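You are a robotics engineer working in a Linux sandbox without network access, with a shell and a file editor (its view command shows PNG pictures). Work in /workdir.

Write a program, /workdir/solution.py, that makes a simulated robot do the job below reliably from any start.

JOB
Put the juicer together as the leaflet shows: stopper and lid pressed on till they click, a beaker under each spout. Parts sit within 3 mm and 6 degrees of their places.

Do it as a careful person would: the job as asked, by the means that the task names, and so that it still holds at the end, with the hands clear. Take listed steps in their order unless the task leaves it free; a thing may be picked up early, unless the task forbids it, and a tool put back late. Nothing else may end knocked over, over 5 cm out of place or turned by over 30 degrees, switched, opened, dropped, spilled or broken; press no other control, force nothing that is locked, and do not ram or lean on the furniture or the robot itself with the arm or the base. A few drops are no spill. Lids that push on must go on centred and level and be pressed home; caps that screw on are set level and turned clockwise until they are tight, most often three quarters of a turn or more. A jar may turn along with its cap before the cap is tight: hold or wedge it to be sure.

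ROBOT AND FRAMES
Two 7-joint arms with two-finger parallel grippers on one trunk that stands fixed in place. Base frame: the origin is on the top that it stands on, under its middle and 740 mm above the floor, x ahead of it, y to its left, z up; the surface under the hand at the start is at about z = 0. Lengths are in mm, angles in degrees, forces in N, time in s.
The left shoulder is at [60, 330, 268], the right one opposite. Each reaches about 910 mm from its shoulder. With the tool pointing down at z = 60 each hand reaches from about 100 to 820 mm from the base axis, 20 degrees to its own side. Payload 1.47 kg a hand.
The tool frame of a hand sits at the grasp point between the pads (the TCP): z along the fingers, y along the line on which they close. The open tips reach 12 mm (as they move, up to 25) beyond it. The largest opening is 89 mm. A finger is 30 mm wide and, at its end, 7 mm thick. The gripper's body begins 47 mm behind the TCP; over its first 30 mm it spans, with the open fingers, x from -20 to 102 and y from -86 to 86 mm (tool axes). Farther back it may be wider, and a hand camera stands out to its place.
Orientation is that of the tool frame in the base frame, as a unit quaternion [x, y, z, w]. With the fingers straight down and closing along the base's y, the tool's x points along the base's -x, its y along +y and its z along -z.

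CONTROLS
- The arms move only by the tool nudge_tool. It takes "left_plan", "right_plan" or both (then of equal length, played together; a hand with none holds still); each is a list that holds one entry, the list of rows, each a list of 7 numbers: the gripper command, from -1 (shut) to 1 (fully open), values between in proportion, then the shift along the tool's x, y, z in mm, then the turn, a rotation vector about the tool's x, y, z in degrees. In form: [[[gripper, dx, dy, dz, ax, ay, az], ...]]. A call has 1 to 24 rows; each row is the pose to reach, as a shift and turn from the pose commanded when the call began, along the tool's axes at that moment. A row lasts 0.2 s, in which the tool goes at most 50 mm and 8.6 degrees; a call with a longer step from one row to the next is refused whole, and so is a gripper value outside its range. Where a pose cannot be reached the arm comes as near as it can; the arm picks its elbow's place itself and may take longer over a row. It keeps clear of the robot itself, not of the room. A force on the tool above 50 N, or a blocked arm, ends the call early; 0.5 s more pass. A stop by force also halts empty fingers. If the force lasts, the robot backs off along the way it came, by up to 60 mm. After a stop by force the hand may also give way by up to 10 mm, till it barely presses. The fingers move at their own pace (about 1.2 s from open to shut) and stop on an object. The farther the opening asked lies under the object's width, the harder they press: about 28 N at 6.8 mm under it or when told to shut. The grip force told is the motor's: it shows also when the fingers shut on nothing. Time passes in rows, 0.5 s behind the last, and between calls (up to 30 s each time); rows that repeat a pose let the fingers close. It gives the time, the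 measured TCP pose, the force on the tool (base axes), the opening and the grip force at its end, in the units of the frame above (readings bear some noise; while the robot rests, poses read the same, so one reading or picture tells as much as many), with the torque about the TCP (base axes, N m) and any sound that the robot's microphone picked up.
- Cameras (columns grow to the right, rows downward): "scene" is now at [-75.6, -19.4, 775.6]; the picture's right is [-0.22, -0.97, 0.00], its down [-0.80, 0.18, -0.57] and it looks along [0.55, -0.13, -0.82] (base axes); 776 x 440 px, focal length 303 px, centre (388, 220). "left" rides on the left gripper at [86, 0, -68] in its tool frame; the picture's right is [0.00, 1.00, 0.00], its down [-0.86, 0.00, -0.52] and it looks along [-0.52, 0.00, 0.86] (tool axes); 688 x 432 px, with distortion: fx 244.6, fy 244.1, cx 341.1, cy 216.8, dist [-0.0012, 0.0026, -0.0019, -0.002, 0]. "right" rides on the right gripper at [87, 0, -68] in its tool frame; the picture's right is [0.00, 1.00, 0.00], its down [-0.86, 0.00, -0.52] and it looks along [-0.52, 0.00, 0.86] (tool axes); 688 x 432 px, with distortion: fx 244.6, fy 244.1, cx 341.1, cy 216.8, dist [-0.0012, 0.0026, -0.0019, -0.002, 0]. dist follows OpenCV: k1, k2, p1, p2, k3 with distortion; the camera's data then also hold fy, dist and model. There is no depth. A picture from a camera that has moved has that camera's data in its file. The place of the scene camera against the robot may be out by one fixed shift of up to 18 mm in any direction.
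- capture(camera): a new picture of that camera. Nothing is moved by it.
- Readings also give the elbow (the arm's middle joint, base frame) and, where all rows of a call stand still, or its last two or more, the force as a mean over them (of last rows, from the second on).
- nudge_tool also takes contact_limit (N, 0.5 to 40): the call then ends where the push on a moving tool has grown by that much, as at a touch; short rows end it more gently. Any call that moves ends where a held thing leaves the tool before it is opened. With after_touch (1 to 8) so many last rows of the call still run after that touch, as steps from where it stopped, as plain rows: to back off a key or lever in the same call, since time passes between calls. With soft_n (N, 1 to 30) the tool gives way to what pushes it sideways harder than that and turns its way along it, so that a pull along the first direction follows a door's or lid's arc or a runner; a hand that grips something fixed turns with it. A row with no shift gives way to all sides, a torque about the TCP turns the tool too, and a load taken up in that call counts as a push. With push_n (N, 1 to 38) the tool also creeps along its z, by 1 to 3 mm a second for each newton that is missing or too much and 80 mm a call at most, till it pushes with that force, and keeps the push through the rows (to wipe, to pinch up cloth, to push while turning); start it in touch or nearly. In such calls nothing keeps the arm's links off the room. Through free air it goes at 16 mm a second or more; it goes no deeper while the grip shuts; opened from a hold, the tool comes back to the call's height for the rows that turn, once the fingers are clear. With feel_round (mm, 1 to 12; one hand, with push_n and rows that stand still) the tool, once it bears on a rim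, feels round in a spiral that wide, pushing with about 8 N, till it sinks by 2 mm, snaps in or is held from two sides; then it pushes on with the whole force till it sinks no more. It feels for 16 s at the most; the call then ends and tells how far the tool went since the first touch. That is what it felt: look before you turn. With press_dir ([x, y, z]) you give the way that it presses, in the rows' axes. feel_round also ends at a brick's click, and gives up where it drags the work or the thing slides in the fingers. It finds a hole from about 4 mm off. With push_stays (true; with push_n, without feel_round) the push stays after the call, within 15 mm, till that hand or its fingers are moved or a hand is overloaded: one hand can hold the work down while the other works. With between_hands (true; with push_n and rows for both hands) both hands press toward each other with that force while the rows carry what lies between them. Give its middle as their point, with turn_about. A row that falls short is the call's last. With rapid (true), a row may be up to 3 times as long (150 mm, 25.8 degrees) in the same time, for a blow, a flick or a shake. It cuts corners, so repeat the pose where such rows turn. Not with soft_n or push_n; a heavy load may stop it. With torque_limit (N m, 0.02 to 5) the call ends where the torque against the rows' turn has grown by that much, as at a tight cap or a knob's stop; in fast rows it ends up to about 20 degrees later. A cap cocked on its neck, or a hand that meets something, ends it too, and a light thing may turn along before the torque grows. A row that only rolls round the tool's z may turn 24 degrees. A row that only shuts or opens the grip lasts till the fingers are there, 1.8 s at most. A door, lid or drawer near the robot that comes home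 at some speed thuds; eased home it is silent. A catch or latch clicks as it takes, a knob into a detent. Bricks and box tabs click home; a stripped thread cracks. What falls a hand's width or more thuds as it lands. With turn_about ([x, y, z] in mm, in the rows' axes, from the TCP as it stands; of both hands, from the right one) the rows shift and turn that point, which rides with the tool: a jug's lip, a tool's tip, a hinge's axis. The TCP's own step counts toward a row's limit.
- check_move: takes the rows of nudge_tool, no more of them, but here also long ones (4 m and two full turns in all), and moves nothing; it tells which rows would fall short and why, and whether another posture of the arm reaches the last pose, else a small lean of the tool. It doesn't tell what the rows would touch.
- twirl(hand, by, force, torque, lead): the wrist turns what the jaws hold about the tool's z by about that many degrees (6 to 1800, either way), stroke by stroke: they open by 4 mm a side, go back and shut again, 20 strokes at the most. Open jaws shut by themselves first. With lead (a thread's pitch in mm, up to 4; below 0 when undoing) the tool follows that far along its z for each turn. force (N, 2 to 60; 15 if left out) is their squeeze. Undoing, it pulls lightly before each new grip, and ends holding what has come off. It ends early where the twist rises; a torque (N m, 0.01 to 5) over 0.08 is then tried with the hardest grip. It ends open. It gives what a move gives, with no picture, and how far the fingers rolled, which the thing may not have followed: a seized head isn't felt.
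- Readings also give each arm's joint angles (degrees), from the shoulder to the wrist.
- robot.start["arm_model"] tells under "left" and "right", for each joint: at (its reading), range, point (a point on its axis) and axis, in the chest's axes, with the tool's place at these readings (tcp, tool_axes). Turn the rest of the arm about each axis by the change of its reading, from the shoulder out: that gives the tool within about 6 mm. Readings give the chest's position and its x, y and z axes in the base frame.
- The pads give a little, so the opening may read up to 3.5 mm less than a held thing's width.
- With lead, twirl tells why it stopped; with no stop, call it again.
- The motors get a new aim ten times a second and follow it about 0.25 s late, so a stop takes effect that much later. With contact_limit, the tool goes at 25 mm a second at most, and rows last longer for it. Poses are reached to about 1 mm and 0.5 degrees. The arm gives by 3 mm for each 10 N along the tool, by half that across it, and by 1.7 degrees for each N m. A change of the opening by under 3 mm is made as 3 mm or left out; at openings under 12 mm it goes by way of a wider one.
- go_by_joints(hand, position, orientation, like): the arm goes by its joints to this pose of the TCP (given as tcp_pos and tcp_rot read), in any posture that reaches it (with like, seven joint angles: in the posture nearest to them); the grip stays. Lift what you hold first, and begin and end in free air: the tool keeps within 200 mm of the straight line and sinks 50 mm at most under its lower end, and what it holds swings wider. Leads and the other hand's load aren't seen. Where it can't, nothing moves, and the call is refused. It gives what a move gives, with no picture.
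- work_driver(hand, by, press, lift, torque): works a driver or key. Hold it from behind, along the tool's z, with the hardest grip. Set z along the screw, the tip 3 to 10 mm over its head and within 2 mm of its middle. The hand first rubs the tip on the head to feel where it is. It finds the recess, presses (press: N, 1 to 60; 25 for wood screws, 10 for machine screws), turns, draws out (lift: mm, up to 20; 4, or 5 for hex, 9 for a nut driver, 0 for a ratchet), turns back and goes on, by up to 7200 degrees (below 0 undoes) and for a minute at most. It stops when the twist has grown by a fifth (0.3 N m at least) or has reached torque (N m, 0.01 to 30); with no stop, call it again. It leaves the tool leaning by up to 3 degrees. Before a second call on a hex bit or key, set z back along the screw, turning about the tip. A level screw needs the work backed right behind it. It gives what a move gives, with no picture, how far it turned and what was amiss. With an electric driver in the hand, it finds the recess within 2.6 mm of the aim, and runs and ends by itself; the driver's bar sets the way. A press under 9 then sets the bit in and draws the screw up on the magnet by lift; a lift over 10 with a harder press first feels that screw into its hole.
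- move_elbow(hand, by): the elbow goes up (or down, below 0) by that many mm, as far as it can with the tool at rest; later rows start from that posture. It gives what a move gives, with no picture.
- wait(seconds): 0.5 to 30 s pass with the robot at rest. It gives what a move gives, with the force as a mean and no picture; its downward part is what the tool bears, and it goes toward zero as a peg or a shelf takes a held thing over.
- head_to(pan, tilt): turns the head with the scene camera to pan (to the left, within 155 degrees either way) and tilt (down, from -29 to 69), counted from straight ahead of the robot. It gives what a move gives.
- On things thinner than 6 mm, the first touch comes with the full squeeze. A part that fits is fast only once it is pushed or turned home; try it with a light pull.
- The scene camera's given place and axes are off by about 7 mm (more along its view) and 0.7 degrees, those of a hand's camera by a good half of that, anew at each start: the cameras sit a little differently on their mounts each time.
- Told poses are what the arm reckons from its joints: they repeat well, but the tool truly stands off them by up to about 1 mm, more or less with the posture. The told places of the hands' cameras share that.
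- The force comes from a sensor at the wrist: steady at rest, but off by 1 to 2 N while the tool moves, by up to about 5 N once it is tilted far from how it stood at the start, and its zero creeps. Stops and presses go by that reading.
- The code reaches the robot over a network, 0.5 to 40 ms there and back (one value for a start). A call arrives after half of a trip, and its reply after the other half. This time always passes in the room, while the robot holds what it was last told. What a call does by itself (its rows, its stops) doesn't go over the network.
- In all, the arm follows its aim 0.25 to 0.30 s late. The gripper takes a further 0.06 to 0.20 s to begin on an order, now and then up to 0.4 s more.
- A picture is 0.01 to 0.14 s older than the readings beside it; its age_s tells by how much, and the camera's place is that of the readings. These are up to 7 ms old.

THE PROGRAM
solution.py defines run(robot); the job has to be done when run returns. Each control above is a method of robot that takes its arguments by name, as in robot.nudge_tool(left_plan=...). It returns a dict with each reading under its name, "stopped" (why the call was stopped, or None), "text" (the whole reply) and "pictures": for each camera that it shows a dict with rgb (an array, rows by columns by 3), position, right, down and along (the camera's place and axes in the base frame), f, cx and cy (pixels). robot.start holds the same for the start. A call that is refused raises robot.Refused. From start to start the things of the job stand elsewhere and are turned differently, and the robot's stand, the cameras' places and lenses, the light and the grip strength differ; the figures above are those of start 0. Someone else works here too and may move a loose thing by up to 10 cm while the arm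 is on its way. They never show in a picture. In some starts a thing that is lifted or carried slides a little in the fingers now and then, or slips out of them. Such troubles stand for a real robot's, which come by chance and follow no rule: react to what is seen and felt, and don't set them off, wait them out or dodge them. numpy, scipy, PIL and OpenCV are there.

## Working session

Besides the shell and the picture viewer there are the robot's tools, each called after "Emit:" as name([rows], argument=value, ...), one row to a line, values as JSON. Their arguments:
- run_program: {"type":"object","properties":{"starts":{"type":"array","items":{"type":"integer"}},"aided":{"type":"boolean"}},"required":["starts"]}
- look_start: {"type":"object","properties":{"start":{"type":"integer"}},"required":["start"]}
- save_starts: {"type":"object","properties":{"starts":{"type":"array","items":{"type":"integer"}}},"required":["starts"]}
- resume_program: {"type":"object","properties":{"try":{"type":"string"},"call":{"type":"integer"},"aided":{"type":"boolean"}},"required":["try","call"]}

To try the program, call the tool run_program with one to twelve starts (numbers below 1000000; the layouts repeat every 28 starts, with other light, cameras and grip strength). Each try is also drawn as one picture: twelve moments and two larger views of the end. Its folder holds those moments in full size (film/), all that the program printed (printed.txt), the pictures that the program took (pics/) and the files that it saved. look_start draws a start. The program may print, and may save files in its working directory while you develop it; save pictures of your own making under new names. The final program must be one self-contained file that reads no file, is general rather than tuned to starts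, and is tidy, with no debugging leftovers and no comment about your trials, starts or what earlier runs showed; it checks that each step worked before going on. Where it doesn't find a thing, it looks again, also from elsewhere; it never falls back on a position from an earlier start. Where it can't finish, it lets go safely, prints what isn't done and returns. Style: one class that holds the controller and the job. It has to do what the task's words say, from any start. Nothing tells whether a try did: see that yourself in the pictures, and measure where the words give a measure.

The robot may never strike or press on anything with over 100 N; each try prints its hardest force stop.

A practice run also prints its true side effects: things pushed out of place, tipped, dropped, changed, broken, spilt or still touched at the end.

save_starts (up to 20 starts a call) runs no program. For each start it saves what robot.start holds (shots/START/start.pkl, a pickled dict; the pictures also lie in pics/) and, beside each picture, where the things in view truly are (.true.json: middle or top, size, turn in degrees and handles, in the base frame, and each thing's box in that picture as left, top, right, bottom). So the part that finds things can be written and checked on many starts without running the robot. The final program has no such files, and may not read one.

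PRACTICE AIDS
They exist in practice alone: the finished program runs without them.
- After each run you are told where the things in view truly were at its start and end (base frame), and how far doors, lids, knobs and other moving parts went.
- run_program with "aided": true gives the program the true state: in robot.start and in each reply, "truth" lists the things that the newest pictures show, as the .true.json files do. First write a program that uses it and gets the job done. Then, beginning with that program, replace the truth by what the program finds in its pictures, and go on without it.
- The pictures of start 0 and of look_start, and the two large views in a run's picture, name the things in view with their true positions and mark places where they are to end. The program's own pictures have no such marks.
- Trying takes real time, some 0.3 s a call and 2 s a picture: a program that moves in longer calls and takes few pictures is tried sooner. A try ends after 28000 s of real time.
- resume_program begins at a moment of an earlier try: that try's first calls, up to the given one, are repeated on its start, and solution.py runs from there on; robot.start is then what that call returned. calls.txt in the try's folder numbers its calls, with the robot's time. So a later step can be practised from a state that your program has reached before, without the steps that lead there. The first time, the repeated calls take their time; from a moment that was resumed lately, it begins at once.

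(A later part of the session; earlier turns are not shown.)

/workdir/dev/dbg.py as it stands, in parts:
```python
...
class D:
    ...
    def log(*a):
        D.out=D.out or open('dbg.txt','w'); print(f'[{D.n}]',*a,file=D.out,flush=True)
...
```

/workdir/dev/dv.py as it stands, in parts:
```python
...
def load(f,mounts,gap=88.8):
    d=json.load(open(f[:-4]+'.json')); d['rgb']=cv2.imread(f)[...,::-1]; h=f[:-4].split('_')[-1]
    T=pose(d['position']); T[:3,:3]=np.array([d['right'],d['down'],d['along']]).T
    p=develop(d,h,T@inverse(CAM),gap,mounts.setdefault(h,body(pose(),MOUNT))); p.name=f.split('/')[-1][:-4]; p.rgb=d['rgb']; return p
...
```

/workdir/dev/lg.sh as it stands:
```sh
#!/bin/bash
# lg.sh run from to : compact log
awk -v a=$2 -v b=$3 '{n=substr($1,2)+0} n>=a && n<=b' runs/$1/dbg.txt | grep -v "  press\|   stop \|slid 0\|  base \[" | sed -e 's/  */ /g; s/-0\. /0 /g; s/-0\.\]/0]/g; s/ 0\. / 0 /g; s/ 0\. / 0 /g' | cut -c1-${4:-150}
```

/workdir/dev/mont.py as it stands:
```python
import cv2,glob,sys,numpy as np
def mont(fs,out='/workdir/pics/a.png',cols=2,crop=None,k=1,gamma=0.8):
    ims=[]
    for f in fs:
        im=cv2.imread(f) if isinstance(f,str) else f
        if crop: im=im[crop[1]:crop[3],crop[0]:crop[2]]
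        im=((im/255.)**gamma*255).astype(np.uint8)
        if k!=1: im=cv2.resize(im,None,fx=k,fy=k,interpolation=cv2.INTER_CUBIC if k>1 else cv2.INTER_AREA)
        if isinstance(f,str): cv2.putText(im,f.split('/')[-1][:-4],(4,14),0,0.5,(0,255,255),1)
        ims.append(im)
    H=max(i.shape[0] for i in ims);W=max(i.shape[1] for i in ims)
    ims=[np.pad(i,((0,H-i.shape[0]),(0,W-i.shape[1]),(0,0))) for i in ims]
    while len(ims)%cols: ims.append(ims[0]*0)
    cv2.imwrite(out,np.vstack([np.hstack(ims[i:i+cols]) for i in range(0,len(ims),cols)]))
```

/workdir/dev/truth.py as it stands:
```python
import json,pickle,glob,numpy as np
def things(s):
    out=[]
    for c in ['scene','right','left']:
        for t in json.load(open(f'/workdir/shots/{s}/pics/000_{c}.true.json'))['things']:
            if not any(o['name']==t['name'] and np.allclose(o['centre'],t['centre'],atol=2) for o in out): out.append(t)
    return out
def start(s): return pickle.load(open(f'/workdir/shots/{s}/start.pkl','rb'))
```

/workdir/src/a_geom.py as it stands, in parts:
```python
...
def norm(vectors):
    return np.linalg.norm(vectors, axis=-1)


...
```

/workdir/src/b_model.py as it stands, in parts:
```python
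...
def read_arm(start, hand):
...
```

Emit:
run_program(starts=[114,120,121,123,124,126,127,128,129,130,131,133], aided=true)

```text
start 114: the simulator could not run this start; take another

start 120: the program ran to its end; ended at 1068 s after 602 calls; force stops 0; side effects: none; picture: runs/019_start120/film.png
truly, at the start (base frame, mm): juicer base middle [245.0, 143.0, 99.0], turned -29.0 degrees; juicer bowl middle [277.0, -90.0, 31.0], turned -9.0 degrees; wiper cage middle [241.0, 324.0, 36.0], turned -95.0 degrees; strainer middle [461.0, 335.0, 43.0], turned 78.0 degrees; auger middle [302.0, 465.0, 49.0], turned -20.0 degrees; pusher middle [141.0, 429.0, 39.0], turned -83.0 degrees; beaker middle [436.0, 468.0, 50.0], turned -117.0 degrees; beaker middle [283.0, -283.0, 50.0], turned -67.0 degrees; spout stopper middle [444.0, -393.0, 13.0], turned 59.0 degrees; juicer lid middle [511.0, -230.0, 58.0], turned -42.0 degrees; empty kale pouch middle [428.0, 570.0, 60.0], turned 0.0 degrees; empty carrot pouch middle [293.0, 570.0, 60.0], turned 0.0 degrees; empty carrot pouch middle [428.0, 655.0, 60.0], turned 0.0 degrees; empty kale pouch middle [293.0, 655.0, 60.0], turned 0.0 degrees; leaflet middle [639.0, 427.0, 133.0], turned -91.0 degrees; stopper holder middle [483.0, -90.0, 8.0], turned -90.0 degrees
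truly, at the end (base frame, mm): juicer base middle [245.0, 143.0, 99.0], turned -29.0 degrees; juicer bowl middle [248.0, 144.0, 149.0], turned -30.0 degrees; pusher middle [230.0, 115.0, 268.0], turned 31.0 degrees; beaker middle [145.0, 192.0, 50.0], turned 51.0 degrees; beaker middle [339.0, 86.0, 50.0], turned -127.0 degrees; spout stopper middle [318.0, 95.0, 161.0], turned 58.0 degrees; juicer lid middle [245.0, 143.0, 232.0], turned -30.0 degrees; empty kale pouch middle [293.0, 655.0, 60.0], turned 0.0 degrees; rice roll slice middle [223.0, -728.0, 16.0], turned -90.0 degrees; short divider middle [329.0, -660.0, 27.0], turned -90.0 degrees; chicken bite middle [223.0, -661.0, 20.0], turned -90.0 degrees; rice roll slice middle [143.0, -728.0, 16.0], turned -90.0 degrees; long divider middle [377.0, -660.0, 27.0], turned -90.0 degrees; chicken bite middle [143.0, -661.0, 20.0], turned -90.0 degrees; empty carrot pouch middle [428.0, 655.0, 60.0], turned 0.0 degrees; steel food tray middle [183.0, -660.0, 6.0], turned -90.0 degrees
beaker: the hand met something while pushing the beaker
beaker: the hand met something while pushing the beaker
beaker: the hand met something while pushing the beaker
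beaker: the hand met something while pushing the beaker
beaker: no hand can bring the beaker to its place
beaker: no hand can bring the beaker to its place
The juicer is put together.

start 121: the program ran to its end; ended at 1134 s after 613 calls; force stops 0; side effects: none; picture: runs/019_start121/film.png
truly, at the start (base frame, mm): juicer base middle [205.0, -161.0, 99.0], turned -64.0 degrees; juicer bowl middle [345.0, -411.0, 31.0], turned -96.0 degrees; wiper cage middle [290.0, 103.0, 36.0], turned -86.0 degrees; strainer middle [450.0, 30.0, 43.0], turned 89.0 degrees; auger middle [223.0, 231.0, 49.0], turned -160.0 degrees; pusher middle [158.0, 1.0, 39.0], turned 99.0 degrees; beaker middle [444.0, 293.0, 50.0], turned 5.0 degrees; beaker middle [450.0, -590.0, 50.0], turned 33.0 degrees; spout stopper middle [225.0, -380.0, 13.0], turned 30.0 degrees; juicer lid middle [497.0, -130.0, 58.0], turned -56.0 degrees; leaflet middle [641.0, 206.0, 133.0], turned -92.0 degrees; empty kale pouch middle [428.0, 370.0, 60.0], turned 0.0 degrees; empty carrot pouch middle [293.0, 370.0, 60.0], turned 0.0 degrees; stopper holder middle [483.0, -290.0, 8.0], turned -90.0 degrees; empty carrot pouch middle [428.0, 455.0, 60.0], turned 0.0 degrees; empty kale pouch middle [293.0, 455.0, 60.0], turned 0.0 degrees
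truly, at the end (base frame, mm): juicer base middle [205.0, -161.0, 99.0], turned -64.0 degrees; juicer bowl middle [209.0, -161.0, 149.0], turned -64.0 degrees; pusher middle [177.0, -175.0, 268.0], turned 49.0 degrees; beaker middle [444.0, 293.0, 50.0], turned 5.0 degrees; beaker middle [450.0, -590.0, 50.0], turned 33.0 degrees; juicer lid middle [206.0, -160.0, 232.0], turned -64.0 degrees; small croquette middle [222.0, -792.0, 17.0], turned -90.0 degrees; short divider middle [329.0, -860.0, 27.0], turned -90.0 degrees; chicken bite middle [223.0, -861.0, 20.0], turned -90.0 degrees; small croquette middle [142.0, -792.0, 17.0], turned -90.0 degrees; long divider middle [377.0, -860.0, 27.0], turned -90.0 degrees; chicken bite middle [143.0, -861.0, 20.0], turned -90.0 degrees; steel food tray middle [183.0, -860.0, 6.0], turned -90.0 degrees; divider holder middle [353.0, -860.0, 7.0], turned -90.0 degrees; rice roll slice middle [223.0, -928.0, 16.0], turned -90.0 degrees
beaker: no hand can bring the beaker to its place
beaker: no hand can bring the beaker to its place
beaker: no hand can bring the beaker to its place
beaker: no hand can bring the beaker to its place
beaker: no hand can bring the beaker to its place
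beaker: no hand can bring the beaker to its place
beaker: no hand can bring the beaker to its place
beaker: no hand can bring the beaker to its place
ABORT too many troubles

start 123: the program ran to its end; ended at 841 s after 444 calls; force stops 0; side effects: none; picture: runs/019_start123/film.png
truly, at the start (base frame, mm): juicer base middle [261.0, 49.0, 99.0], turned 102.0 degrees; juicer bowl middle [337.0, -257.0, 31.0], turned -89.0 degrees; wiper cage middle [296.0, 298.0, 36.0], turned -7.0 degrees; strainer middle [444.0, 300.0, 43.0], turned 114.0 degrees; auger middle [272.0, 417.0, 49.0], turned -12.0 degrees; pusher middle [368.0, 443.0, 39.0], turned 72.0 degrees; beaker middle [413.0, 139.0, 50.0], turned -85.0 degrees; beaker middle [499.0, -466.0, 50.0], turned -76.0 degrees; spout stopper middle [530.0, -1.0, 13.0], turned 170.0 degrees; juicer lid middle [613.0, -197.0, 58.0], turned -96.0 degrees; empty kale pouch middle [428.0, 520.0, 60.0], turned 0.0 degrees; empty carrot pouch middle [428.0, 605.0, 60.0], turned 0.0 degrees; empty carrot pouch middle [293.0, 520.0, 60.0], turned 0.0 degrees; empty kale pouch middle [293.0, 605.0, 60.0], turned 0.0 degrees; leaflet middle [643.0, 390.0, 133.0], turned -91.0 degrees; stopper holder middle [483.0, -140.0, 8.0], turned -90.0 degrees
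truly, at the end (base frame, mm): juicer base middle [261.0, 49.0, 99.0], turned 102.0 degrees; juicer bowl middle [259.0, 51.0, 149.0], turned 103.0 degrees; pusher middle [292.0, 56.0, 268.0], turned -170.0 degrees; beaker middle [241.0, 160.0, 50.0], turned -103.0 degrees; beaker middle [292.0, -57.0, 50.0], turned 27.0 degrees; spout stopper middle [248.0, 135.0, 161.0], turned -86.0 degrees; juicer lid middle [262.0, 49.0, 232.0], turned 102.0 degrees; short divider middle [329.0, -710.0, 27.0], turned -90.0 degrees; empty kale pouch middle [293.0, 605.0, 60.0], turned 0.0 degrees; chicken bite middle [223.0, -711.0, 20.0], turned -90.0 degrees; rice roll slice middle [223.0, -778.0, 16.0], turned -90.0 degrees; long divider middle [377.0, -710.0, 27.0], turned -90.0 degrees; chicken bite middle [143.0, -711.0, 20.0], turned -90.0 degrees; small croquette middle [223.0, -642.0, 17.0], turned -90.0 degrees; rice roll slice middle [143.0, -778.0, 16.0], turned -90.0 degrees; steel food tray middle [183.0, -710.0, 6.0], turned -90.0 degrees
The juicer is put together.

start 124: the simulator could not run this start; take another

start 126: the program ran to its end; ended at 793 s after 471 calls; force stops 0; side effects: none; picture: runs/019_start126/film.png
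truly, at the start (base frame, mm): juicer base middle [289.0, -292.0, 99.0], turned 167.0 degrees; juicer bowl middle [297.0, -518.0, 31.0], turned 8.0 degrees; wiper cage middle [93.0, -179.0, 36.0], turned -140.0 degrees; strainer middle [489.0, -313.0, 43.0], turned -33.0 degrees; auger middle [170.0, 87.0, 49.0], turned -4.0 degrees; pusher middle [292.0, 43.0, 39.0], turned 55.0 degrees; beaker middle [400.0, -59.0, 50.0], turned -27.0 degrees; beaker middle [338.0, -796.0, 50.0], turned 87.0 degrees; spout stopper middle [654.0, -387.0, 13.0], turned 153.0 degrees; juicer lid middle [540.0, -712.0, 58.0], turned -158.0 degrees; empty kale pouch middle [428.0, 170.0, 60.0], turned 0.0 degrees; leaflet middle [642.0, 0.0, 133.0], turned -90.0 degrees; empty carrot pouch middle [293.0, 170.0, 60.0], turned 0.0 degrees; empty carrot pouch middle [428.0, 255.0, 60.0], turned 0.0 degrees; empty kale pouch middle [293.0, 255.0, 60.0], turned 0.0 degrees
truly, at the end (base frame, mm): juicer base middle [289.0, -292.0, 99.0], turned 167.0 degrees; juicer bowl middle [286.0, -293.0, 149.0], turned 167.0 degrees; wiper cage middle [291.0, -286.0, 159.0], turned 167.0 degrees; strainer middle [292.0, -285.0, 166.0], turned 69.0 degrees; pusher middle [296.0, -261.0, 268.0], turned -124.0 degrees; beaker middle [180.0, -262.0, 50.0], turned -114.0 degrees; spout stopper middle [206.0, -266.0, 161.0], turned -121.0 degrees; juicer lid middle [289.0, -292.0, 232.0], turned 167.0 degrees
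stopper: the stopper cannot be set down there as it sits in the fingers
The juicer is put together.

start 127: the program ran to its end; ended at 863 s after 481 calls; force stops 0; side effects: none; picture: runs/019_start127/film.png
truly, at the start (base frame, mm): juicer base middle [217.0, -111.0, 99.0], turned 131.0 degrees; juicer bowl middle [191.0, -489.0, 31.0], turned -85.0 degrees; wiper cage middle [219.0, 70.0, 36.0], turned -90.0 degrees; strainer middle [441.0, 168.0, 43.0], turned 46.0 degrees; auger middle [194.0, 237.0, 49.0], turned -13.0 degrees; pusher middle [336.0, 300.0, 39.0], turned -108.0 degrees; beaker middle [418.0, 12.0, 50.0], turned 94.0 degrees; beaker middle [370.0, -593.0, 50.0], turned -54.0 degrees; spout stopper middle [591.0, -120.0, 13.0], turned -165.0 degrees; juicer lid middle [471.0, -452.0, 58.0], turned 171.0 degrees; empty kale pouch middle [428.0, 370.0, 60.0], turned 0.0 degrees; empty carrot pouch middle [293.0, 370.0, 60.0], turned 0.0 degrees; leaflet middle [645.0, 229.0, 133.0], turned -92.0 degrees; stopper holder middle [483.0, -290.0, 8.0], turned -90.0 degrees; empty carrot pouch middle [428.0, 455.0, 60.0], turned 0.0 degrees; empty kale pouch middle [293.0, 455.0, 60.0], turned 0.0 degrees
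truly, at the end (base frame, mm): juicer base middle [217.0, -111.0, 99.0], turned 131.0 degrees; juicer bowl middle [213.0, -110.0, 149.0], turned 131.0 degrees; pusher middle [240.0, -90.0, 268.0], turned -76.0 degrees; beaker middle [146.0, -23.0, 50.0], turned -6.0 degrees; beaker middle [294.0, -193.0, 50.0], turned 73.0 degrees; spout stopper middle [163.0, -41.0, 161.0], turned -35.0 degrees; juicer lid middle [216.0, -111.0, 232.0], turned 131.0 degrees; small croquette middle [223.0, -792.0, 17.0], turned -90.0 degrees; blue bridge middle [240.0, 695.0, 5.0], turned -90.0 degrees; short divider middle [329.0, -860.0, 27.0], turned -90.0 degrees; chicken bite middle [223.0, -861.0, 20.0], turned -90.0 degrees; small croquette middle [143.0, -792.0, 17.0], turned -90.0 degrees; filling stand middle [357.0, 695.0, 71.0], turned -90.0 degrees; long divider middle [377.0, -860.0, 27.0], turned -90.0 degrees; chicken bite middle [143.0, -861.0, 20.0], turned -90.0 degrees; steel food tray middle [183.0, -860.0, 6.0], turned -90.0 degrees
cage: the cage slipped out of the fingers
A view is left out: the right arm did not get there: stopped (right hand): the held thing left the tool; the commanded pose is now the measured one
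auger: the auger did not come away
The juicer is put together.

start 128: the program ran to its end; ended at 607 s after 342 calls; force stops 0; side effects: none; picture: runs/019_start128/film.png
truly, at the start (base frame, mm): juicer base middle [420.0, -160.0, 99.0], turned 87.0 degrees; juicer bowl middle [308.0, -387.0, 31.0], turned 72.0 degrees; wiper cage middle [167.0, -147.0, 36.0], turned -2.0 degrees; strainer middle [318.0, 22.0, 43.0], turned 84.0 degrees; auger middle [449.0, 39.0, 49.0], turned -143.0 degrees; pusher middle [331.0, 124.0, 39.0], turned 179.0 degrees; beaker middle [167.0, 148.0, 50.0], turned 50.0 degrees; beaker middle [311.0, -712.0, 50.0], turned -98.0 degrees; spout stopper middle [654.0, -246.0, 13.0], turned 69.0 degrees; juicer lid middle [532.0, -524.0, 58.0], turned -66.0 degrees; empty kale pouch middle [428.0, 270.0, 60.0], turned 0.0 degrees; stopper holder middle [483.0, -390.0, 8.0], turned -90.0 degrees; empty carrot pouch middle [293.0, 270.0, 60.0], turned 0.0 degrees; leaflet middle [641.0, 140.0, 133.0], turned -92.0 degrees; empty carrot pouch middle [428.0, 355.0, 60.0], turned 0.0 degrees; empty kale pouch middle [293.0, 355.0, 60.0], turned 0.0 degrees
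truly, at the end (base frame, mm): juicer base middle [420.0, -160.0, 99.0], turned 86.0 degrees; juicer bowl middle [418.0, -157.0, 149.0], turned 86.0 degrees; wiper cage middle [424.0, -159.0, 159.0], turned -95.0 degrees; strainer middle [424.0, -159.0, 166.0], turned -56.0 degrees; auger middle [425.0, -159.0, 172.0], turned -57.0 degrees; pusher middle [451.0, -162.0, 268.0], turned -92.0 degrees; beaker middle [433.0, -47.0, 50.0], turned -104.0 degrees; beaker middle [417.0, -272.0, 50.0], turned 109.0 degrees; spout stopper middle [432.0, -74.0, 161.0], turned -160.0 degrees; juicer lid middle [420.0, -160.0, 232.0], turned 86.0 degrees; small croquette middle [223.0, -892.0, 17.0], turned -90.0 degrees; blue bridge middle [240.0, 595.0, 5.0], turned -90.0 degrees; filling stand middle [357.0, 595.0, 71.0], turned -90.0 degrees; small croquette middle [143.0, -892.0, 17.0], turned -90.0 degrees
The juicer is put together.

start 129: the program ran to its end; ended at 895 s after 527 calls; force stops 0; side effects: none; picture: runs/019_start129/film.png
truly, at the start (base frame, mm): juicer base middle [297.0, -311.0, 99.0], turned -71.0 degrees; juicer bowl middle [206.0, -591.0, 31.0], turned -142.0 degrees; wiper cage middle [192.0, -119.0, 36.0], turned -62.0 degrees; strainer middle [410.0, -77.0, 43.0], turned 91.0 degrees; auger middle [255.0, 70.0, 49.0], turned 22.0 degrees; pusher middle [378.0, 40.0, 39.0], turned 83.0 degrees; beaker middle [486.0, 76.0, 50.0], turned 173.0 degrees; beaker middle [444.0, -800.0, 50.0], turned 104.0 degrees; spout stopper middle [488.0, -377.0, 13.0], turned 138.0 degrees; juicer lid middle [449.0, -612.0, 58.0], turned 179.0 degrees; leaflet middle [640.0, -24.0, 133.0], turned -91.0 degrees; empty kale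 pouch middle [428.0, 170.0, 60.0], turned 0.0 degrees; empty carrot pouch middle [293.0, 170.0, 60.0], turned 0.0 degrees; empty carrot pouch middle [428.0, 255.0, 60.0], turned 0.0 degrees; empty kale pouch middle [293.0, 255.0, 60.0], turned 0.0 degrees
truly, at the end (base frame, mm): juicer base middle [297.0, -311.0, 99.0], turned -71.0 degrees; juicer bowl middle [300.0, -313.0, 149.0], turned -70.0 degrees; pusher middle [267.0, -322.0, 268.0], turned -18.0 degrees; beaker middle [254.0, -206.0, 50.0], turned 35.0 degrees; beaker middle [331.0, -419.0, 50.0], turned -27.0 degrees; spout stopper middle [322.0, -395.0, 161.0], turned 148.0 degrees; juicer lid middle [297.0, -312.0, 232.0], turned -70.0 degrees
stopper: the right arm did not get there: stopped (right hand): the held thing left the tool; the commanded pose is now the measured one
auger: the auger did not come away
The juicer is put together.

start 130: the program ran to its end; ended at 697 s after 367 calls; force stops 0; side effects: none; picture: runs/019_start130/film.png
truly, at the start (base frame, mm): juicer base middle [400.0, 55.0, 99.0], turned -1.0 degrees; juicer bowl middle [257.0, -303.0, 31.0], turned -175.0 degrees; wiper cage middle [434.0, 244.0, 36.0], turned 86.0 degrees; strainer middle [191.0, -100.0, 43.0], turned 71.0 degrees; auger middle [148.0, 172.0, 49.0], turned 2.0 degrees; pusher middle [320.0, 323.0, 39.0], turned -43.0 degrees; beaker middle [432.0, 351.0, 50.0], turned -85.0 degrees; beaker middle [279.0, -459.0, 50.0], turned 27.0 degrees; spout stopper middle [575.0, -48.0, 13.0], turned -158.0 degrees; juicer lid middle [473.0, -323.0, 58.0], turned 86.0 degrees; leaflet middle [614.0, 329.0, 133.0], turned -91.0 degrees; stopper holder middle [483.0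, -190.0, 8.0], turned -90.0 degrees; empty kale pouch middle [428.0, 470.0, 60.0], turned 0.0 degrees; empty carrot pouch middle [293.0, 470.0, 60.0], turned 0.0 degrees
truly, at the end (base frame, mm): juicer base middle [400.0, 55.0, 99.0], turned -1.0 degrees; juicer bowl middle [404.0, 57.0, 149.0], turned 0.0 degrees; wiper cage middle [402.0, 49.0, 159.0], turned 2.0 degrees; strainer middle [191.0, -100.0, 43.0], turned 71.0 degrees; auger middle [148.0, 172.0, 49.0], turned 2.0 degrees; pusher middle [320.0, 323.0, 39.0], turned -43.0 degrees; beaker middle [432.0, 351.0, 50.0], turned -85.0 degrees; beaker middle [279.0, -459.0, 50.0], turned 27.0 degrees; spout stopper middle [488.0, 50.0, 161.0], turned -158.0 degrees; juicer lid middle [473.0, -323.0, 58.0], turned 86.0 degrees; short divider middle [329.0, -760.0, 27.0], turned -90.0 degrees; chicken bite middle [223.0, -761.0, 20.0], turned -90.0 degrees; small croquette middle [222.0, -692.0, 17.0], turned -90.0 degrees; long divider middle [377.0, -760.0, 27.0], turned -90.0 degrees; rice roll slice middle [223.0, -828.0, 16.0], turned -90.0 degrees; chicken bite middle [143.0, -761.0, 20.0], turned -90.0 degrees
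Not done: strainer, auger, lid, pusher, beaker, beaker

start 131: the program ran to its end; ended at 634 s after 363 calls; force stops 0; side effects: none; picture: runs/019_start131/film.png
truly, at the start (base frame, mm): juicer base middle [321.0, -116.0, 99.0], turned -24.0 degrees; juicer bowl middle [236.0, -414.0, 31.0], turned 84.0 degrees; wiper cage middle [248.0, 83.0, 36.0], turned -173.0 degrees; strainer middle [480.0, 86.0, 43.0], turned 170.0 degrees; auger middle [186.0, 216.0, 49.0], turned 172.0 degrees; pusher middle [282.0, 284.0, 39.0], turned 90.0 degrees; beaker middle [375.0, 136.0, 50.0], turned -77.0 degrees; beaker middle [484.0, -634.0, 50.0], turned -82.0 degrees; spout stopper middle [532.0, -200.0, 13.0], turned 130.0 degrees; juicer lid middle [455.0, -453.0, 58.0], turned -58.0 degrees; empty kale pouch middle [428.0, 370.0, 60.0], turned 0.0 degrees; empty carrot pouch middle [293.0, 370.0, 60.0], turned 0.0 degrees; leaflet middle [649.0, 177.0, 133.0], turned -90.0 degrees; stopper holder middle [483.0, -290.0, 8.0], turned -90.0 degrees; empty carrot pouch middle [428.0, 455.0, 60.0], turned 0.0 degrees; empty kale pouch middle [293.0, 455.0, 60.0], turned 0.0 degrees
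truly, at the end (base frame, mm): juicer base middle [321.0, -116.0, 99.0], turned -24.0 degrees; juicer bowl middle [324.0, -115.0, 149.0], turned -24.0 degrees; wiper cage middle [319.0, -121.0, 159.0], turned -24.0 degrees; strainer middle [320.0, -122.0, 166.0], turned 176.0 degrees; auger middle [319.0, -122.0, 172.0], turned -152.0 degrees; pusher middle [308.0, -145.0, 268.0], turned -174.0 degrees; beaker middle [422.0, -168.0, 50.0], turned 79.0 degrees; beaker middle [217.0, -73.0, 50.0], turned -30.0 degrees; spout stopper middle [399.0, -156.0, 161.0], turned 136.0 degrees; juicer lid middle [321.0, -116.0, 232.0], turned -24.0 degrees; small croquette middle [222.0, -792.0, 17.0], turned -90.0 degrees; blue bridge middle [240.0, 695.0, 5.0], turned -90.0 degrees; short divider middle [329.0, -860.0, 27.0], turned -90.0 degrees; chicken bite middle [223.0, -861.0, 20.0], turned -90.0 degrees; filling stand middle [357.0, 695.0, 71.0], turned -90.0 degrees; small croquette middle [142.0, -792.0, 17.0], turned -90.0 degrees
The juicer is put together.

start 133: the program ran to its end; ended at 532 s after 333 calls; force stops 0; side effects: none; picture: runs/019_start133/film.png
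truly, at the start (base frame, mm): juicer base middle [241.0, -255.0, 99.0], turned 77.0 degrees; juicer bowl middle [182.0, -504.0, 31.0], turned 97.0 degrees; wiper cage middle [205.0, -31.0, 36.0], turned 39.0 degrees; strainer middle [444.0, -53.0, 43.0], turned 61.0 degrees; auger middle [280.0, 146.0, 49.0], turned 47.0 degrees; pusher middle [452.0, 183.0, 39.0], turned 129.0 degrees; beaker middle [428.0, 94.0, 50.0], turned -10.0 degrees; beaker middle [395.0, -561.0, 50.0], turned 123.0 degrees; spout stopper middle [411.0, -203.0, 13.0], turned 154.0 degrees; juicer lid middle [556.0, -224.0, 58.0], turned -59.0 degrees; stopper holder middle [483.0, -390.0, 8.0], turned -90.0 degrees; empty carrot pouch middle [293.0, 270.0, 60.0], turned 0.0 degrees; empty kale pouch middle [428.0, 270.0, 60.0], turned 0.0 degrees; leaflet middle [642.0, 100.0, 133.0], turned -90.0 degrees
truly, at the end (base frame, mm): juicer base middle [240.0, -255.0, 99.0], turned 77.0 degrees; juicer bowl middle [239.0, -252.0, 149.0], turned 78.0 degrees; wiper cage middle [247.0, -256.0, 159.0], turned 78.0 degrees; strainer middle [248.0, -257.0, 166.0], turned 48.0 degrees; auger middle [246.0, -256.0, 172.0], turned -176.0 degrees; pusher middle [271.0, -262.0, 268.0], turned -147.0 degrees; beaker middle [270.0, -145.0, 50.0], turned -113.0 degrees; beaker middle [221.0, -366.0, 50.0], turned -145.0 degrees; spout stopper middle [265.0, -172.0, 161.0], turned 172.0 degrees; juicer lid middle [241.0, -255.0, 232.0], turned 78.0 degrees; small croquette middle [223.0, -892.0, 17.0], turned -90.0 degrees; blue bridge middle [240.0, 595.0, 5.0], turned -90.0 degrees; filling stand middle [357.0, 595.0, 71.0], turned -90.0 degrees; small croquette middle [143.0, -892.0, 17.0],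 turned -90.0 degrees
The juicer is put together.
```

```bash
cd /workdir; echo 130; dev/lg.sh 019_start130 125 190 170 | head -40; echo 121; dev/lg.sh 019_start121 255 400 200 | grep -v "feeling\|track" | head -30; for s in 114 124; do echo $s; ls runs/019_start$s; tail -4 runs/019_start$s/dbg.txt | cut -c1-200; tail -2 runs/019_start$s/calls.txt; done
```

```text
130
[127] track base+ l [127] fit 0.79 w 2154 [ 0.1 -0.5 0 0 0 0 ]
[127] track cage l [127] fit 0.84 w 1816 [ 1.4 -0.8 1.4 0.1 -0.3 1.1]
[127] sits cage 1 [ 1.3 -0.3 1.4] tilt 0.3 turn 1.1
[127] == done cage clock 226.5 real 934 cpu 68
[127] plan strainer taking [2. 0.] setting [6.7 6.7]
[127] -> left 6.7 lean 0 True
[131] track strainer l [131] fit 0.52 w 1048 [ 1.4 -2. 0 0 0 0 ]
[134] track strainer l [134] fit 0.39 w 1080 [ 0.3 0.4 0 0 0 0 ]
[136] recognise strainer 0.40@[ 194.9 -102. 42.5]t0 0.40@[ 194.9 -102. 42.5]t0
[144] recognise strainer 0.80@[ 193.1 -101.6 42.5]t0 0.80@[ 193.1 -101.6 42.5]t0
[144] plan strainer taking [2. 0.] setting [6.7 6.7]
[144] -> left 6.7 lean 0 True
[148] track strainer l [148] fit 0.53 w 1067 [ 0.9 -0.1 0 0 0 0 ]
[151] track strainer l [151] fit 0.39 w 1085 [0 0.4 0 0 0 0 ]
[153] recognise strainer 0.42@[ 194.2 -101.9 42.5]t0 0.42@[ 194.2 -101.9 42.5]t0
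[161] recognise strainer 0.78@[ 193.1 -101.7 42.5]t0 0.78@[ 193.1 -101.7 42.5]t0
[161] plan strainer taking [2. 0.] setting [6.7 6.7]
[161] -> left 6.7 lean 0 True
[165] track strainer l [165] fit 0.54 w 1056 [ 0.6 0.2 0 0 0 0 ]
[168] track strainer l [168] fit 0.39 w 1085 [ 0.9 -0.4 0 0 0 0 ]
[170] recognise strainer 0.38@[ 194.3 -101. 42.5]t0 0.38@[ 194.3 -101. 42.5]t0
[178] recognise strainer 0.78@[ 192.9 -101.8 42.5]t0 0.78@[ 192.9 -101.8 42.5]t0
[178] plan strainer taking [2. 0.] setting [6.7 6.7]
[178] -> left 6.7 lean 0 True
[182] track strainer l [182] fit 0.56 w 1051 [ 1.3 0.4 0 0 0 0 ]
[185] track strainer l [185] fit 0.41 w 1085 [0 0.5 0 0 0 0 ]
[187] recognise strainer 0.41@[ 194.1 -100.9 42.5]t0 0.40@[ 194.1 -101. 42.5]t0
121
[258] set pusher short [0.6 0.1 0.1] [-0.4, 0.2, -0.6]
[263] sits pusher 1 [ 0.2 0.8 -1.2] tilt 0.5 turn 15.0
[263] == done pusher clock 411.4 real 1266 cpu 92
[263] plan beaker taking [207.8 310. ] setting [ 4.2 214.7]
[263] -> right 212.8 lean -30 True
[263] TROUBLE no hand can bring the beaker to its place
[282] recognise beaker 0.21@[ 360.5 -725.4 50. ]t0
[311] recognise holder 0.17@[ 106.8 -325.7 8. ]t0
[311] survey wall [745, 995] {'right': array([ 3.3, 3.3, 1.5, -0.2, 0.1, 0.1]), 'left': array([-1.5, 0 , 0.3, 0.3, 0.1, 0.4])}
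[311] beaker 0.84@[ 450. -589.6 50. ]t0 0.0 next [0.49, 0.31, 0.22, 0.3]
[311] beaker 0.74@[443.1 293.9 50. ]t0 0.0 next [0.49, 0.31, 0.22, 0.3]
[311] leaflet [ 399. -782.] 0.0
[311] leaflet [544.1 210.5] -2.0
[311] leaflet [544. 694.5] 0.2
[311] plan beaker taking [211.2 308. ] setting [ 4.2 214.7]
[311] -> right 215.5 lean -30 True
[311] TROUBLE no hand can bring the beaker to its place
[332] recognise beaker
[365] recognise holder 0.19@[ 106.7 -319.4 8. ]t0
[365] survey wall [745, 995] {'right': array([ 3.3, 3.3, 1.5, -0.2, 0.1, 0.1]), 'left': array([-1.5, 0 , 0.3, 0.3, 0.1, 0.4])}
[365] beaker 0.86@[ 450. -589.7 50. ]t0 0.0 next [0.46, 0.06, 0.31, 0.09]
[365] beaker 0.75@[443.3 294. 50. ]t0 -0.0 next [0.46, 0.06, 0.31, 0.09]
[365] leaflet [ 400. -784.5] 0.2
[365] leaflet [544.1 210.5] -2.0
[365] leaflet [545. 694.5] 0.2
[365] plan beaker taking [210.2 308. ] setting [ 4.2 214.7]
[365] -> right 214.4 lean -30 True
[365] TROUBLE no hand can bring the beaker to its place
[386] recognise beaker
114
dbg.txt
map1.pkl
pics
printed.txt
solution.py
[30]      bowl 0.68@[ 229.1 -452.2   31. ]t0 174.0 next [0.19, 0.24, 0.13]
[30]      lid 0.67@[ 616.6 -465.7   57.5]t0 26.0 next [0.23, 0.17]
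[30]      leaflet [546.5 125.5] 0.0
[30]      leaflet [544.  594.5] 0.0
124
dbg.txt
map1.pkl
pics
printed.txt
solution.py
[30] built in beaker 0 0
[30] built in auger 1 1
[30] built in pusher 16 16
[30] built in lid 2 2tail: cannot open 'runs/019_start114/calls.txt' for reading: No such file or directory
tail: cannot open 'runs/019_start124/calls.txt' for reading: No such file or directory
```

```bash
cd /workdir; dev/lg.sh 019_start120 300 602 170 | grep -v "feeling\|track\|held" | head -70
```

```text
[304] sits beaker 2 [-2.5 0.1 0 ] tilt 0.0 turn -30.0
[304] push left 103.5 [ 2.1 -1.3]
[310] sits beaker 2 [-2.5 -0.1 0 ] tilt 0.0 turn -30.0
[310] push left 105.3 [ 2.2 -1.2]
[316] sits beaker 2 [-2.6 -0.1 0 ] tilt 0.0 turn -30.1
[316] push left 105.2 [ 2.3 -1.2]
[322] sits beaker 2 [-2.6 0 0 ] tilt 0.0 turn -30.1
[322] push left 105.3 [ 2.3 -1.2]
[328] sits beaker 2 [-2.5 -0.1 0 ] tilt 0.0 turn -30.1
[328] push left 105.3 [ 2.3 -1.1]
[334] sits beaker 2 [-2.6 -0.2 0 ] tilt 0.0 turn -30.1
[340] sits beaker 2 [-2.6 -0.1 0 ] tilt 0.0 turn -30.1
[340] == done beaker clock 569.4 real 1468 cpu 108
[340] plan beaker taking [310.5 0 ] setting [215.4 215. ]
[340] push starts [(23, 211), (24, 215), (25, 9), (27, 2)]
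[340] -> left 4.0 lean -30 False
[355] carry beaker 1.6 turn 165 [ 0 0 44.] [ 0 0 44.]
[365] set beaker short [-0.3 -0.1 1. ] [0.7, 0.4, 1.7]
[376] sits beaker 2 [ 1. 109.6 0 ] tilt 0.0 turn -166.2
[376] push left 18.9 [-53.7 -95.6]
[386] LANDED left [ 9.9 18.7 -0.4 0.2 0.1 0 ] [-24.6 -9.9 4.8 170. 33.7 66.3 13.6] None
[387] LANDED left [10.6 19. -0.3 0.1 0.1 0.1] [-31.6 5.5 -2.5 151.3 21.3 71.4 10.8] None
[388] LANDED left [10.3 18.2 0.4 0.2 0 0.1] [-31.8 -9. -3.4 149.6 18.8 86.4 16.5] None
[389] LANDED left [10.3 18.1 0.2 0.2 0.1 0 ] [-31.8 -8.8 -3.4 149.5 18.8 86.4 16.4] None
[389] TROUBLE the hand met something while pushing the beaker
[400] recognise beaker 0.01@[195.7 276.9 50. ]t0 0.77@[160.3 217.2 50. ]t0 0.46@[340.4 83.3 50. ]t0
[400] push left 32.2 [-15.9 -27.1]
[408] LANDED left [ 7.2 12.4 0.5 0 -0.1 0.1] [-19.6 -10.6 1.6 170.5 34.1 66.1 14.2] None
[409] LANDED left [ 6.4 12.6 -0.3 -0.1 0 0.1] [-22.6 -5.6 -1.2 165.4 29.2 67.1 12.8] None
[410] LANDED left [ 6.6 12. 0.2 0.1 -0.1 0.2] [-24.1 -24.4 -2.3 163.6 24.5 85.6 21.8] None
[411] LANDED left [ 6.7 12. 0 0 -0.1 0.1] [-24. -24.2 -2.3 163.5 24.5 85.6 21.8] None
[411] TROUBLE the hand met something while pushing the beaker
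[423] recognise beaker 0.77@[157.2 211.1 50. ]t0 0.77@[157.2 211.1 50. ]t0 0.54@[340. 83.6 50. ]t0 0.08@[-73.5 411.7 50. ]t0
[423] push left 49.6 [-12.7 -21. ]
[432] LANDED left [ 4.3 6.7 -0.3 0.1 0.1 -0.2] [-18.6 -10.7 2.8 170.9 35.1 65.9 14.3] None
[433] LANDED left [ 3.8 7.6 0 0.1 0 0 ] [-21.3 -6.9 0.4 166.9 30.7 66.7 13.2] None
[434] LANDED left [ 3.9 7.2 -0.1 0 0 -0.1] [-22.8 -26.2 -0.9 165. 25.8 85.8 22.6] None
[435] LANDED left [ 4. 7.1 -0.2 0.1 0.1 -0.2] [-22.8 -26.1 -0.9 165. 25.8 85.8 22.5] None
[435] TROUBLE the hand met something while pushing the beaker
[448] recognise beaker 0.76@[154.2 205.3 50. ]t0 0.76@[154.2 205.3 50. ]t0 0.69@[339.5 83.6 50. ]t0 0.12@[-70. 419.5 50. ]t0
[448] push left 67.4 [ -9.8 -15.2]
[470] sits beaker 2 [ 1. 6.3 0 ] tilt 0.0 turn 0.0
[479] LANDED left [ 4.1 6.1 0.2 -0.1 0.2 0.1] [-15.8 -11.4 2.7 171.6 36.4 65.7 14.6] None
[480] LANDED left [ 3.9 5.7 -0.3 -0.1 0.2 0.1] [-18.7 -7. 0.2 167.2 31.8 66.5 13.5] None
[481] LANDED left [ 2.9 5.9 0 0 0 0.1] [-20.4 -26.7 -1.1 165.5 26.5 85.6 23.1] None
[482] LANDED left [ 3.4 5.9 -0.1 -0.1 0.1 0 ] [-20.4 -26.4 -1.1 165.4 26.5 85.6 23.1] None
[482] TROUBLE the hand met something while pushing the beaker
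[495] recognise beaker 0.76@[148.4 196. 50. ]t0 0.76@[148.4 196. 50. ]t0 0.73@[339.6 83.7 50. ]t0
[495] push right 109.3 [-3.4 -4.4]
[495] plan beaker taking [215.4 233. ] setting [215.4 231. ]
[495] push starts [(99, 211), (100, 215), (101, 25), (103, 18)]
[495] -> left 251.4 lean -45 False
[495] TROUBLE no hand can bring the beaker to its place
[504] recognise beaker 0.77@[148.3 195.9 50. ]t0 0.77@[148.3 195.9 50. ]t0 0.74@[339.6 83.6 50. ]t0
[504] push right 109.3 [-3.4 -4.4]
[504] plan beaker taking [215.4 233.1] setting [215.4 231. ]
[504] push starts [(99, 211), (100, 215), (101, 25), (103, 18)]
[504] -> left 251.5 lean -45 False
[504] TROUBLE no hand can bring the beaker to its place
[513] recognise beaker 0.74@[148.4 196.1 50. ]t0 0.74@[148.4 196.1 50. ]t0 0.69@[339.5 83.7 50. ]t0
[513] push left 90.9 [-3.4 -4.5]
[536] sits beaker 2 [0.7 1.8 0 ] tilt 0.0 turn 0.0
[557] sits beaker 2 [ 0.8 -0.4 0 ] tilt 0.0 turn 0.0
[557] == done beaker clock 981.1 real 1962 cpu 156
[557] push left 104.5 [ 1.9 -1.2]
[564] sits beaker 2 [-2.5 0 0 ] tilt 0.0 turn -30.0
[564] push left 103.7 [ 2.2 -1.2]
[570] sits beaker 2 [-2.5 0 0 ] tilt 0.0 turn -30.0
[570] push left 103.7 [ 2.2 -1.3]
[576] sits beaker 2 [-2.6 0 0 ] tilt 0.0 turn -30.0
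```

```bash
cd /workdir; free -m; cat /sys/fs/cgroup/memory.max /sys/fs/cgroup/memory.peak /sys/fs/cgroup/memory.events 2>/dev/null; for s in 019_start114 019_start124 018_start64 018_start96; do echo $s; cat runs/$s/printed.txt | tail -3; tail -2 runs/$s/dbg.txt | cut -c1-140; ls -l --time-style=full-iso runs/$s/dbg.txt; done; cd dev; export OMP_NUM_THREADS=1; for L in 2 12; do python3 -c "
import sys,resource,runpy
sys.argv=['t8.py','$L']; runpy.run_path('t8.py',run_name='__main__'); print(resource.getrusage(0).ru_maxrss//1024,'MB')" | tail -1; done
python3 - <<'E'
from dv import *
np.set_printoptions(precision=1,suppress=True,linewidth=200,legacy='1.25')
rows=[]
for f in glob.glob('/workdir/runs/01[6-9]*/log.pkl'):
    P,L=pickle.load(open(f,'rb'))
    for l in L:
        if l[4][3]>158: rows.append((l[4][3],norm(l[3][:2]),f.split('/')[3],l[0],l[1][0],np.array(l[4]),l[6][:3,3] if len(l)>6 else 0))
rows.sort(key=lambda r:-r[0])
for r in rows[:26]: print(*[round(float(x),1) for x in r[:2]],*r[2:])
print(len(rows), read_arm(TR.start(0),'left').limits.tolist())
E
```

```text
               total        used        free      shared  buff/cache   available
Mem:            3984         311        3735          13         124        3673
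Swap:              0           0           0
019_start114
[30]      leaflet [546.5 125.5] 0.0
[30]      leaflet [544.  594.5] 0.0
-rw-r--r-- 1 agent agent 934 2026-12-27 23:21:38.885585138 +0000 runs/019_start114/dbg.txt
019_start124
[30] built in pusher 16 16
[30] built in lid 2 2
-rw-r--r-- 1 agent agent 1162 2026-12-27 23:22:26.905582982 +0000 runs/019_start124/dbg.txt
018_start64
[38] track base r [38] fit 0.69 w 947 [ 1.6  0.9  0.   0.  -0.   0.3]
[39] track base r [39] fit 0.76 w 936 [ 2.1  1.4 -0.  -0.   0.   0.7]
-rw-r--r-- 1 agent agent 1556 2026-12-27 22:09:57.585778305 +0000 runs/018_start64/dbg.txt
018_start96
[58] plan stopper taking [  4.3 218.9] setting [3. 3.]
[58]   -> right 7.3 lean 0 True
-rw-r--r-- 1 agent agent 2351 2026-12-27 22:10:03.725778029 +0000 runs/018_start96/dbg.txt
192 MB
179 MB
175.2 0.4 018_start85 109 r [ 79.2 -35.8   3.2 175.2   3.1  40.5  95.4] [  93.1 -103.    79.8]
174.9 0.5 018_start85 112 r [ 80.3 -37.3   1.7 174.9   1.8  42.3  96.3] [  93.2 -102.9   85.9]
174.9 0.4 018_start94 240 l [-23.  -29.8   3.3 174.9 -50.7  35.  -67.6] [280.1 481.7  83.2]
174.8 0.6 018_start85 108 r [ 79.3 -37.3   3.1 174.8   3.   42.4  95.4] [  93.2 -103.1   86.1]
174.8 0.6 018_start94 236 l [-23.  -29.8   3.3 174.8 -50.6  35.1 -67.7] [280.6 482.   83.7]
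174.8 0.6 018_start94 237 l [-24.  -28.1   3.8 174.8 -52.5  33.7 -65.8] [280.4 481.7  78.1]
173.8 0.3 018_start94 233 l [-17.7 -39.5   1.1 173.8 -41.7  44.7 -76.7] [280.4 481.4 121.1]
173.8 0.9 018_start94 235 l [-17.7 -39.6   1.1 173.8 -41.7  44.7 -76.8] [280.7 481.5 121.6]
173.8 0.5 018_start94 241 l [-17.4 -39.7   0.8 173.8 -41.9  44.8 -76.7] [280.2 481.7 121.5]
173.0 0.3 018_start59 385 r [-23.  -21.2   6.3 173.   31.4  63.8  19.3] [ 196.6 -278.4   59. ]
173.0 0.4 016_start64 303 l [-75.2 -33.7  -1.1 173.   14.7  68.1  20.3] [140.6 435.9  82.5]
173.0 0.3 016_start62 164 l [-19.3 -41.3   2.2 173.  -14.5  56.1 126.2] [236.  432.9 103.1]
172.8 0.2 018_start83 336 r [  6.3 -26.4  13.8 172.8 -54.   11.6 -96.4] [ 365.3 -224.2  100. ]
172.8 0.2 018_start62 169 l [-19.3 -41.2   2.1 172.8 -14.4  56.3 126. ] [235.7 432.9 103.4]
172.7 0.8 016_start64 305 l [-75.3 -35.1  -1.2 172.7  14.5  69.7  20.7] [140.5 435.1  88.1]
172.6 0.3 016_start64 302 l [-75.5 -35.   -1.2 172.6  14.3  69.8  20.5] [139.9 435.8  88.1]
172.6 0.5 019_start129 495 r [-51.2 -18.   -1.2 172.6  65.5  44.2  37.7] [ 286.9 -446.6   58.8]
172.5 0.2 016_start62 163 l [-19.  -42.4   2.1 172.5 -14.2  57.7 125.8] [235.6 432.7 108.9]
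172.5 0.3 016_start62 166 l [-19.1 -42.2   2.2 172.5 -14.2  57.5 125.8] [235.7 432.6 107.9]
172.5 0.3 018_start62 172 l [-19.1 -42.2   2.  172.5 -14.1  57.5 125.7] [235.5 432.5 108.1]
172.4 0.2 018_start85 105 r [ 79.5 -42.7   2.7 172.4   2.6  50.2  95.8] [  92.7 -102.6  113.3]
172.4 0.1 018_start85 107 r [ 79.6 -42.8   2.6 172.4   2.5  50.3  95.8] [  92.7 -102.6  113.5]
172.4 0.7 018_start85 113 r [ 79.9 -42.8   2.  172.4   1.9  50.2  96.1] [  93.4 -102.9  113.4]
172.4 0.6 019_start129 494 r [-54.  -18.   -3.2 172.4  61.5  45.6  37. ] [ 274.7 -455.3   59.1]
172.4 0.6 019_start129 496 r [-53.8 -17.9  -3.4 172.4  61.7  45.5  36.9] [ 274.9 -455.3   58.8]
172.3 0.1 018_start62 168 l [-19.  -42.4   2.  172.3 -14.2  57.9 125.7] [235.6 432.8 109.4]
754 [[-175.0, 175.0], [-116.0, 118.0], [-175.0, 175.0], [-3.0, 181.0], [-175.0, 175.0], [-95.0, 178.0], [-175.0, 175.0]]
```

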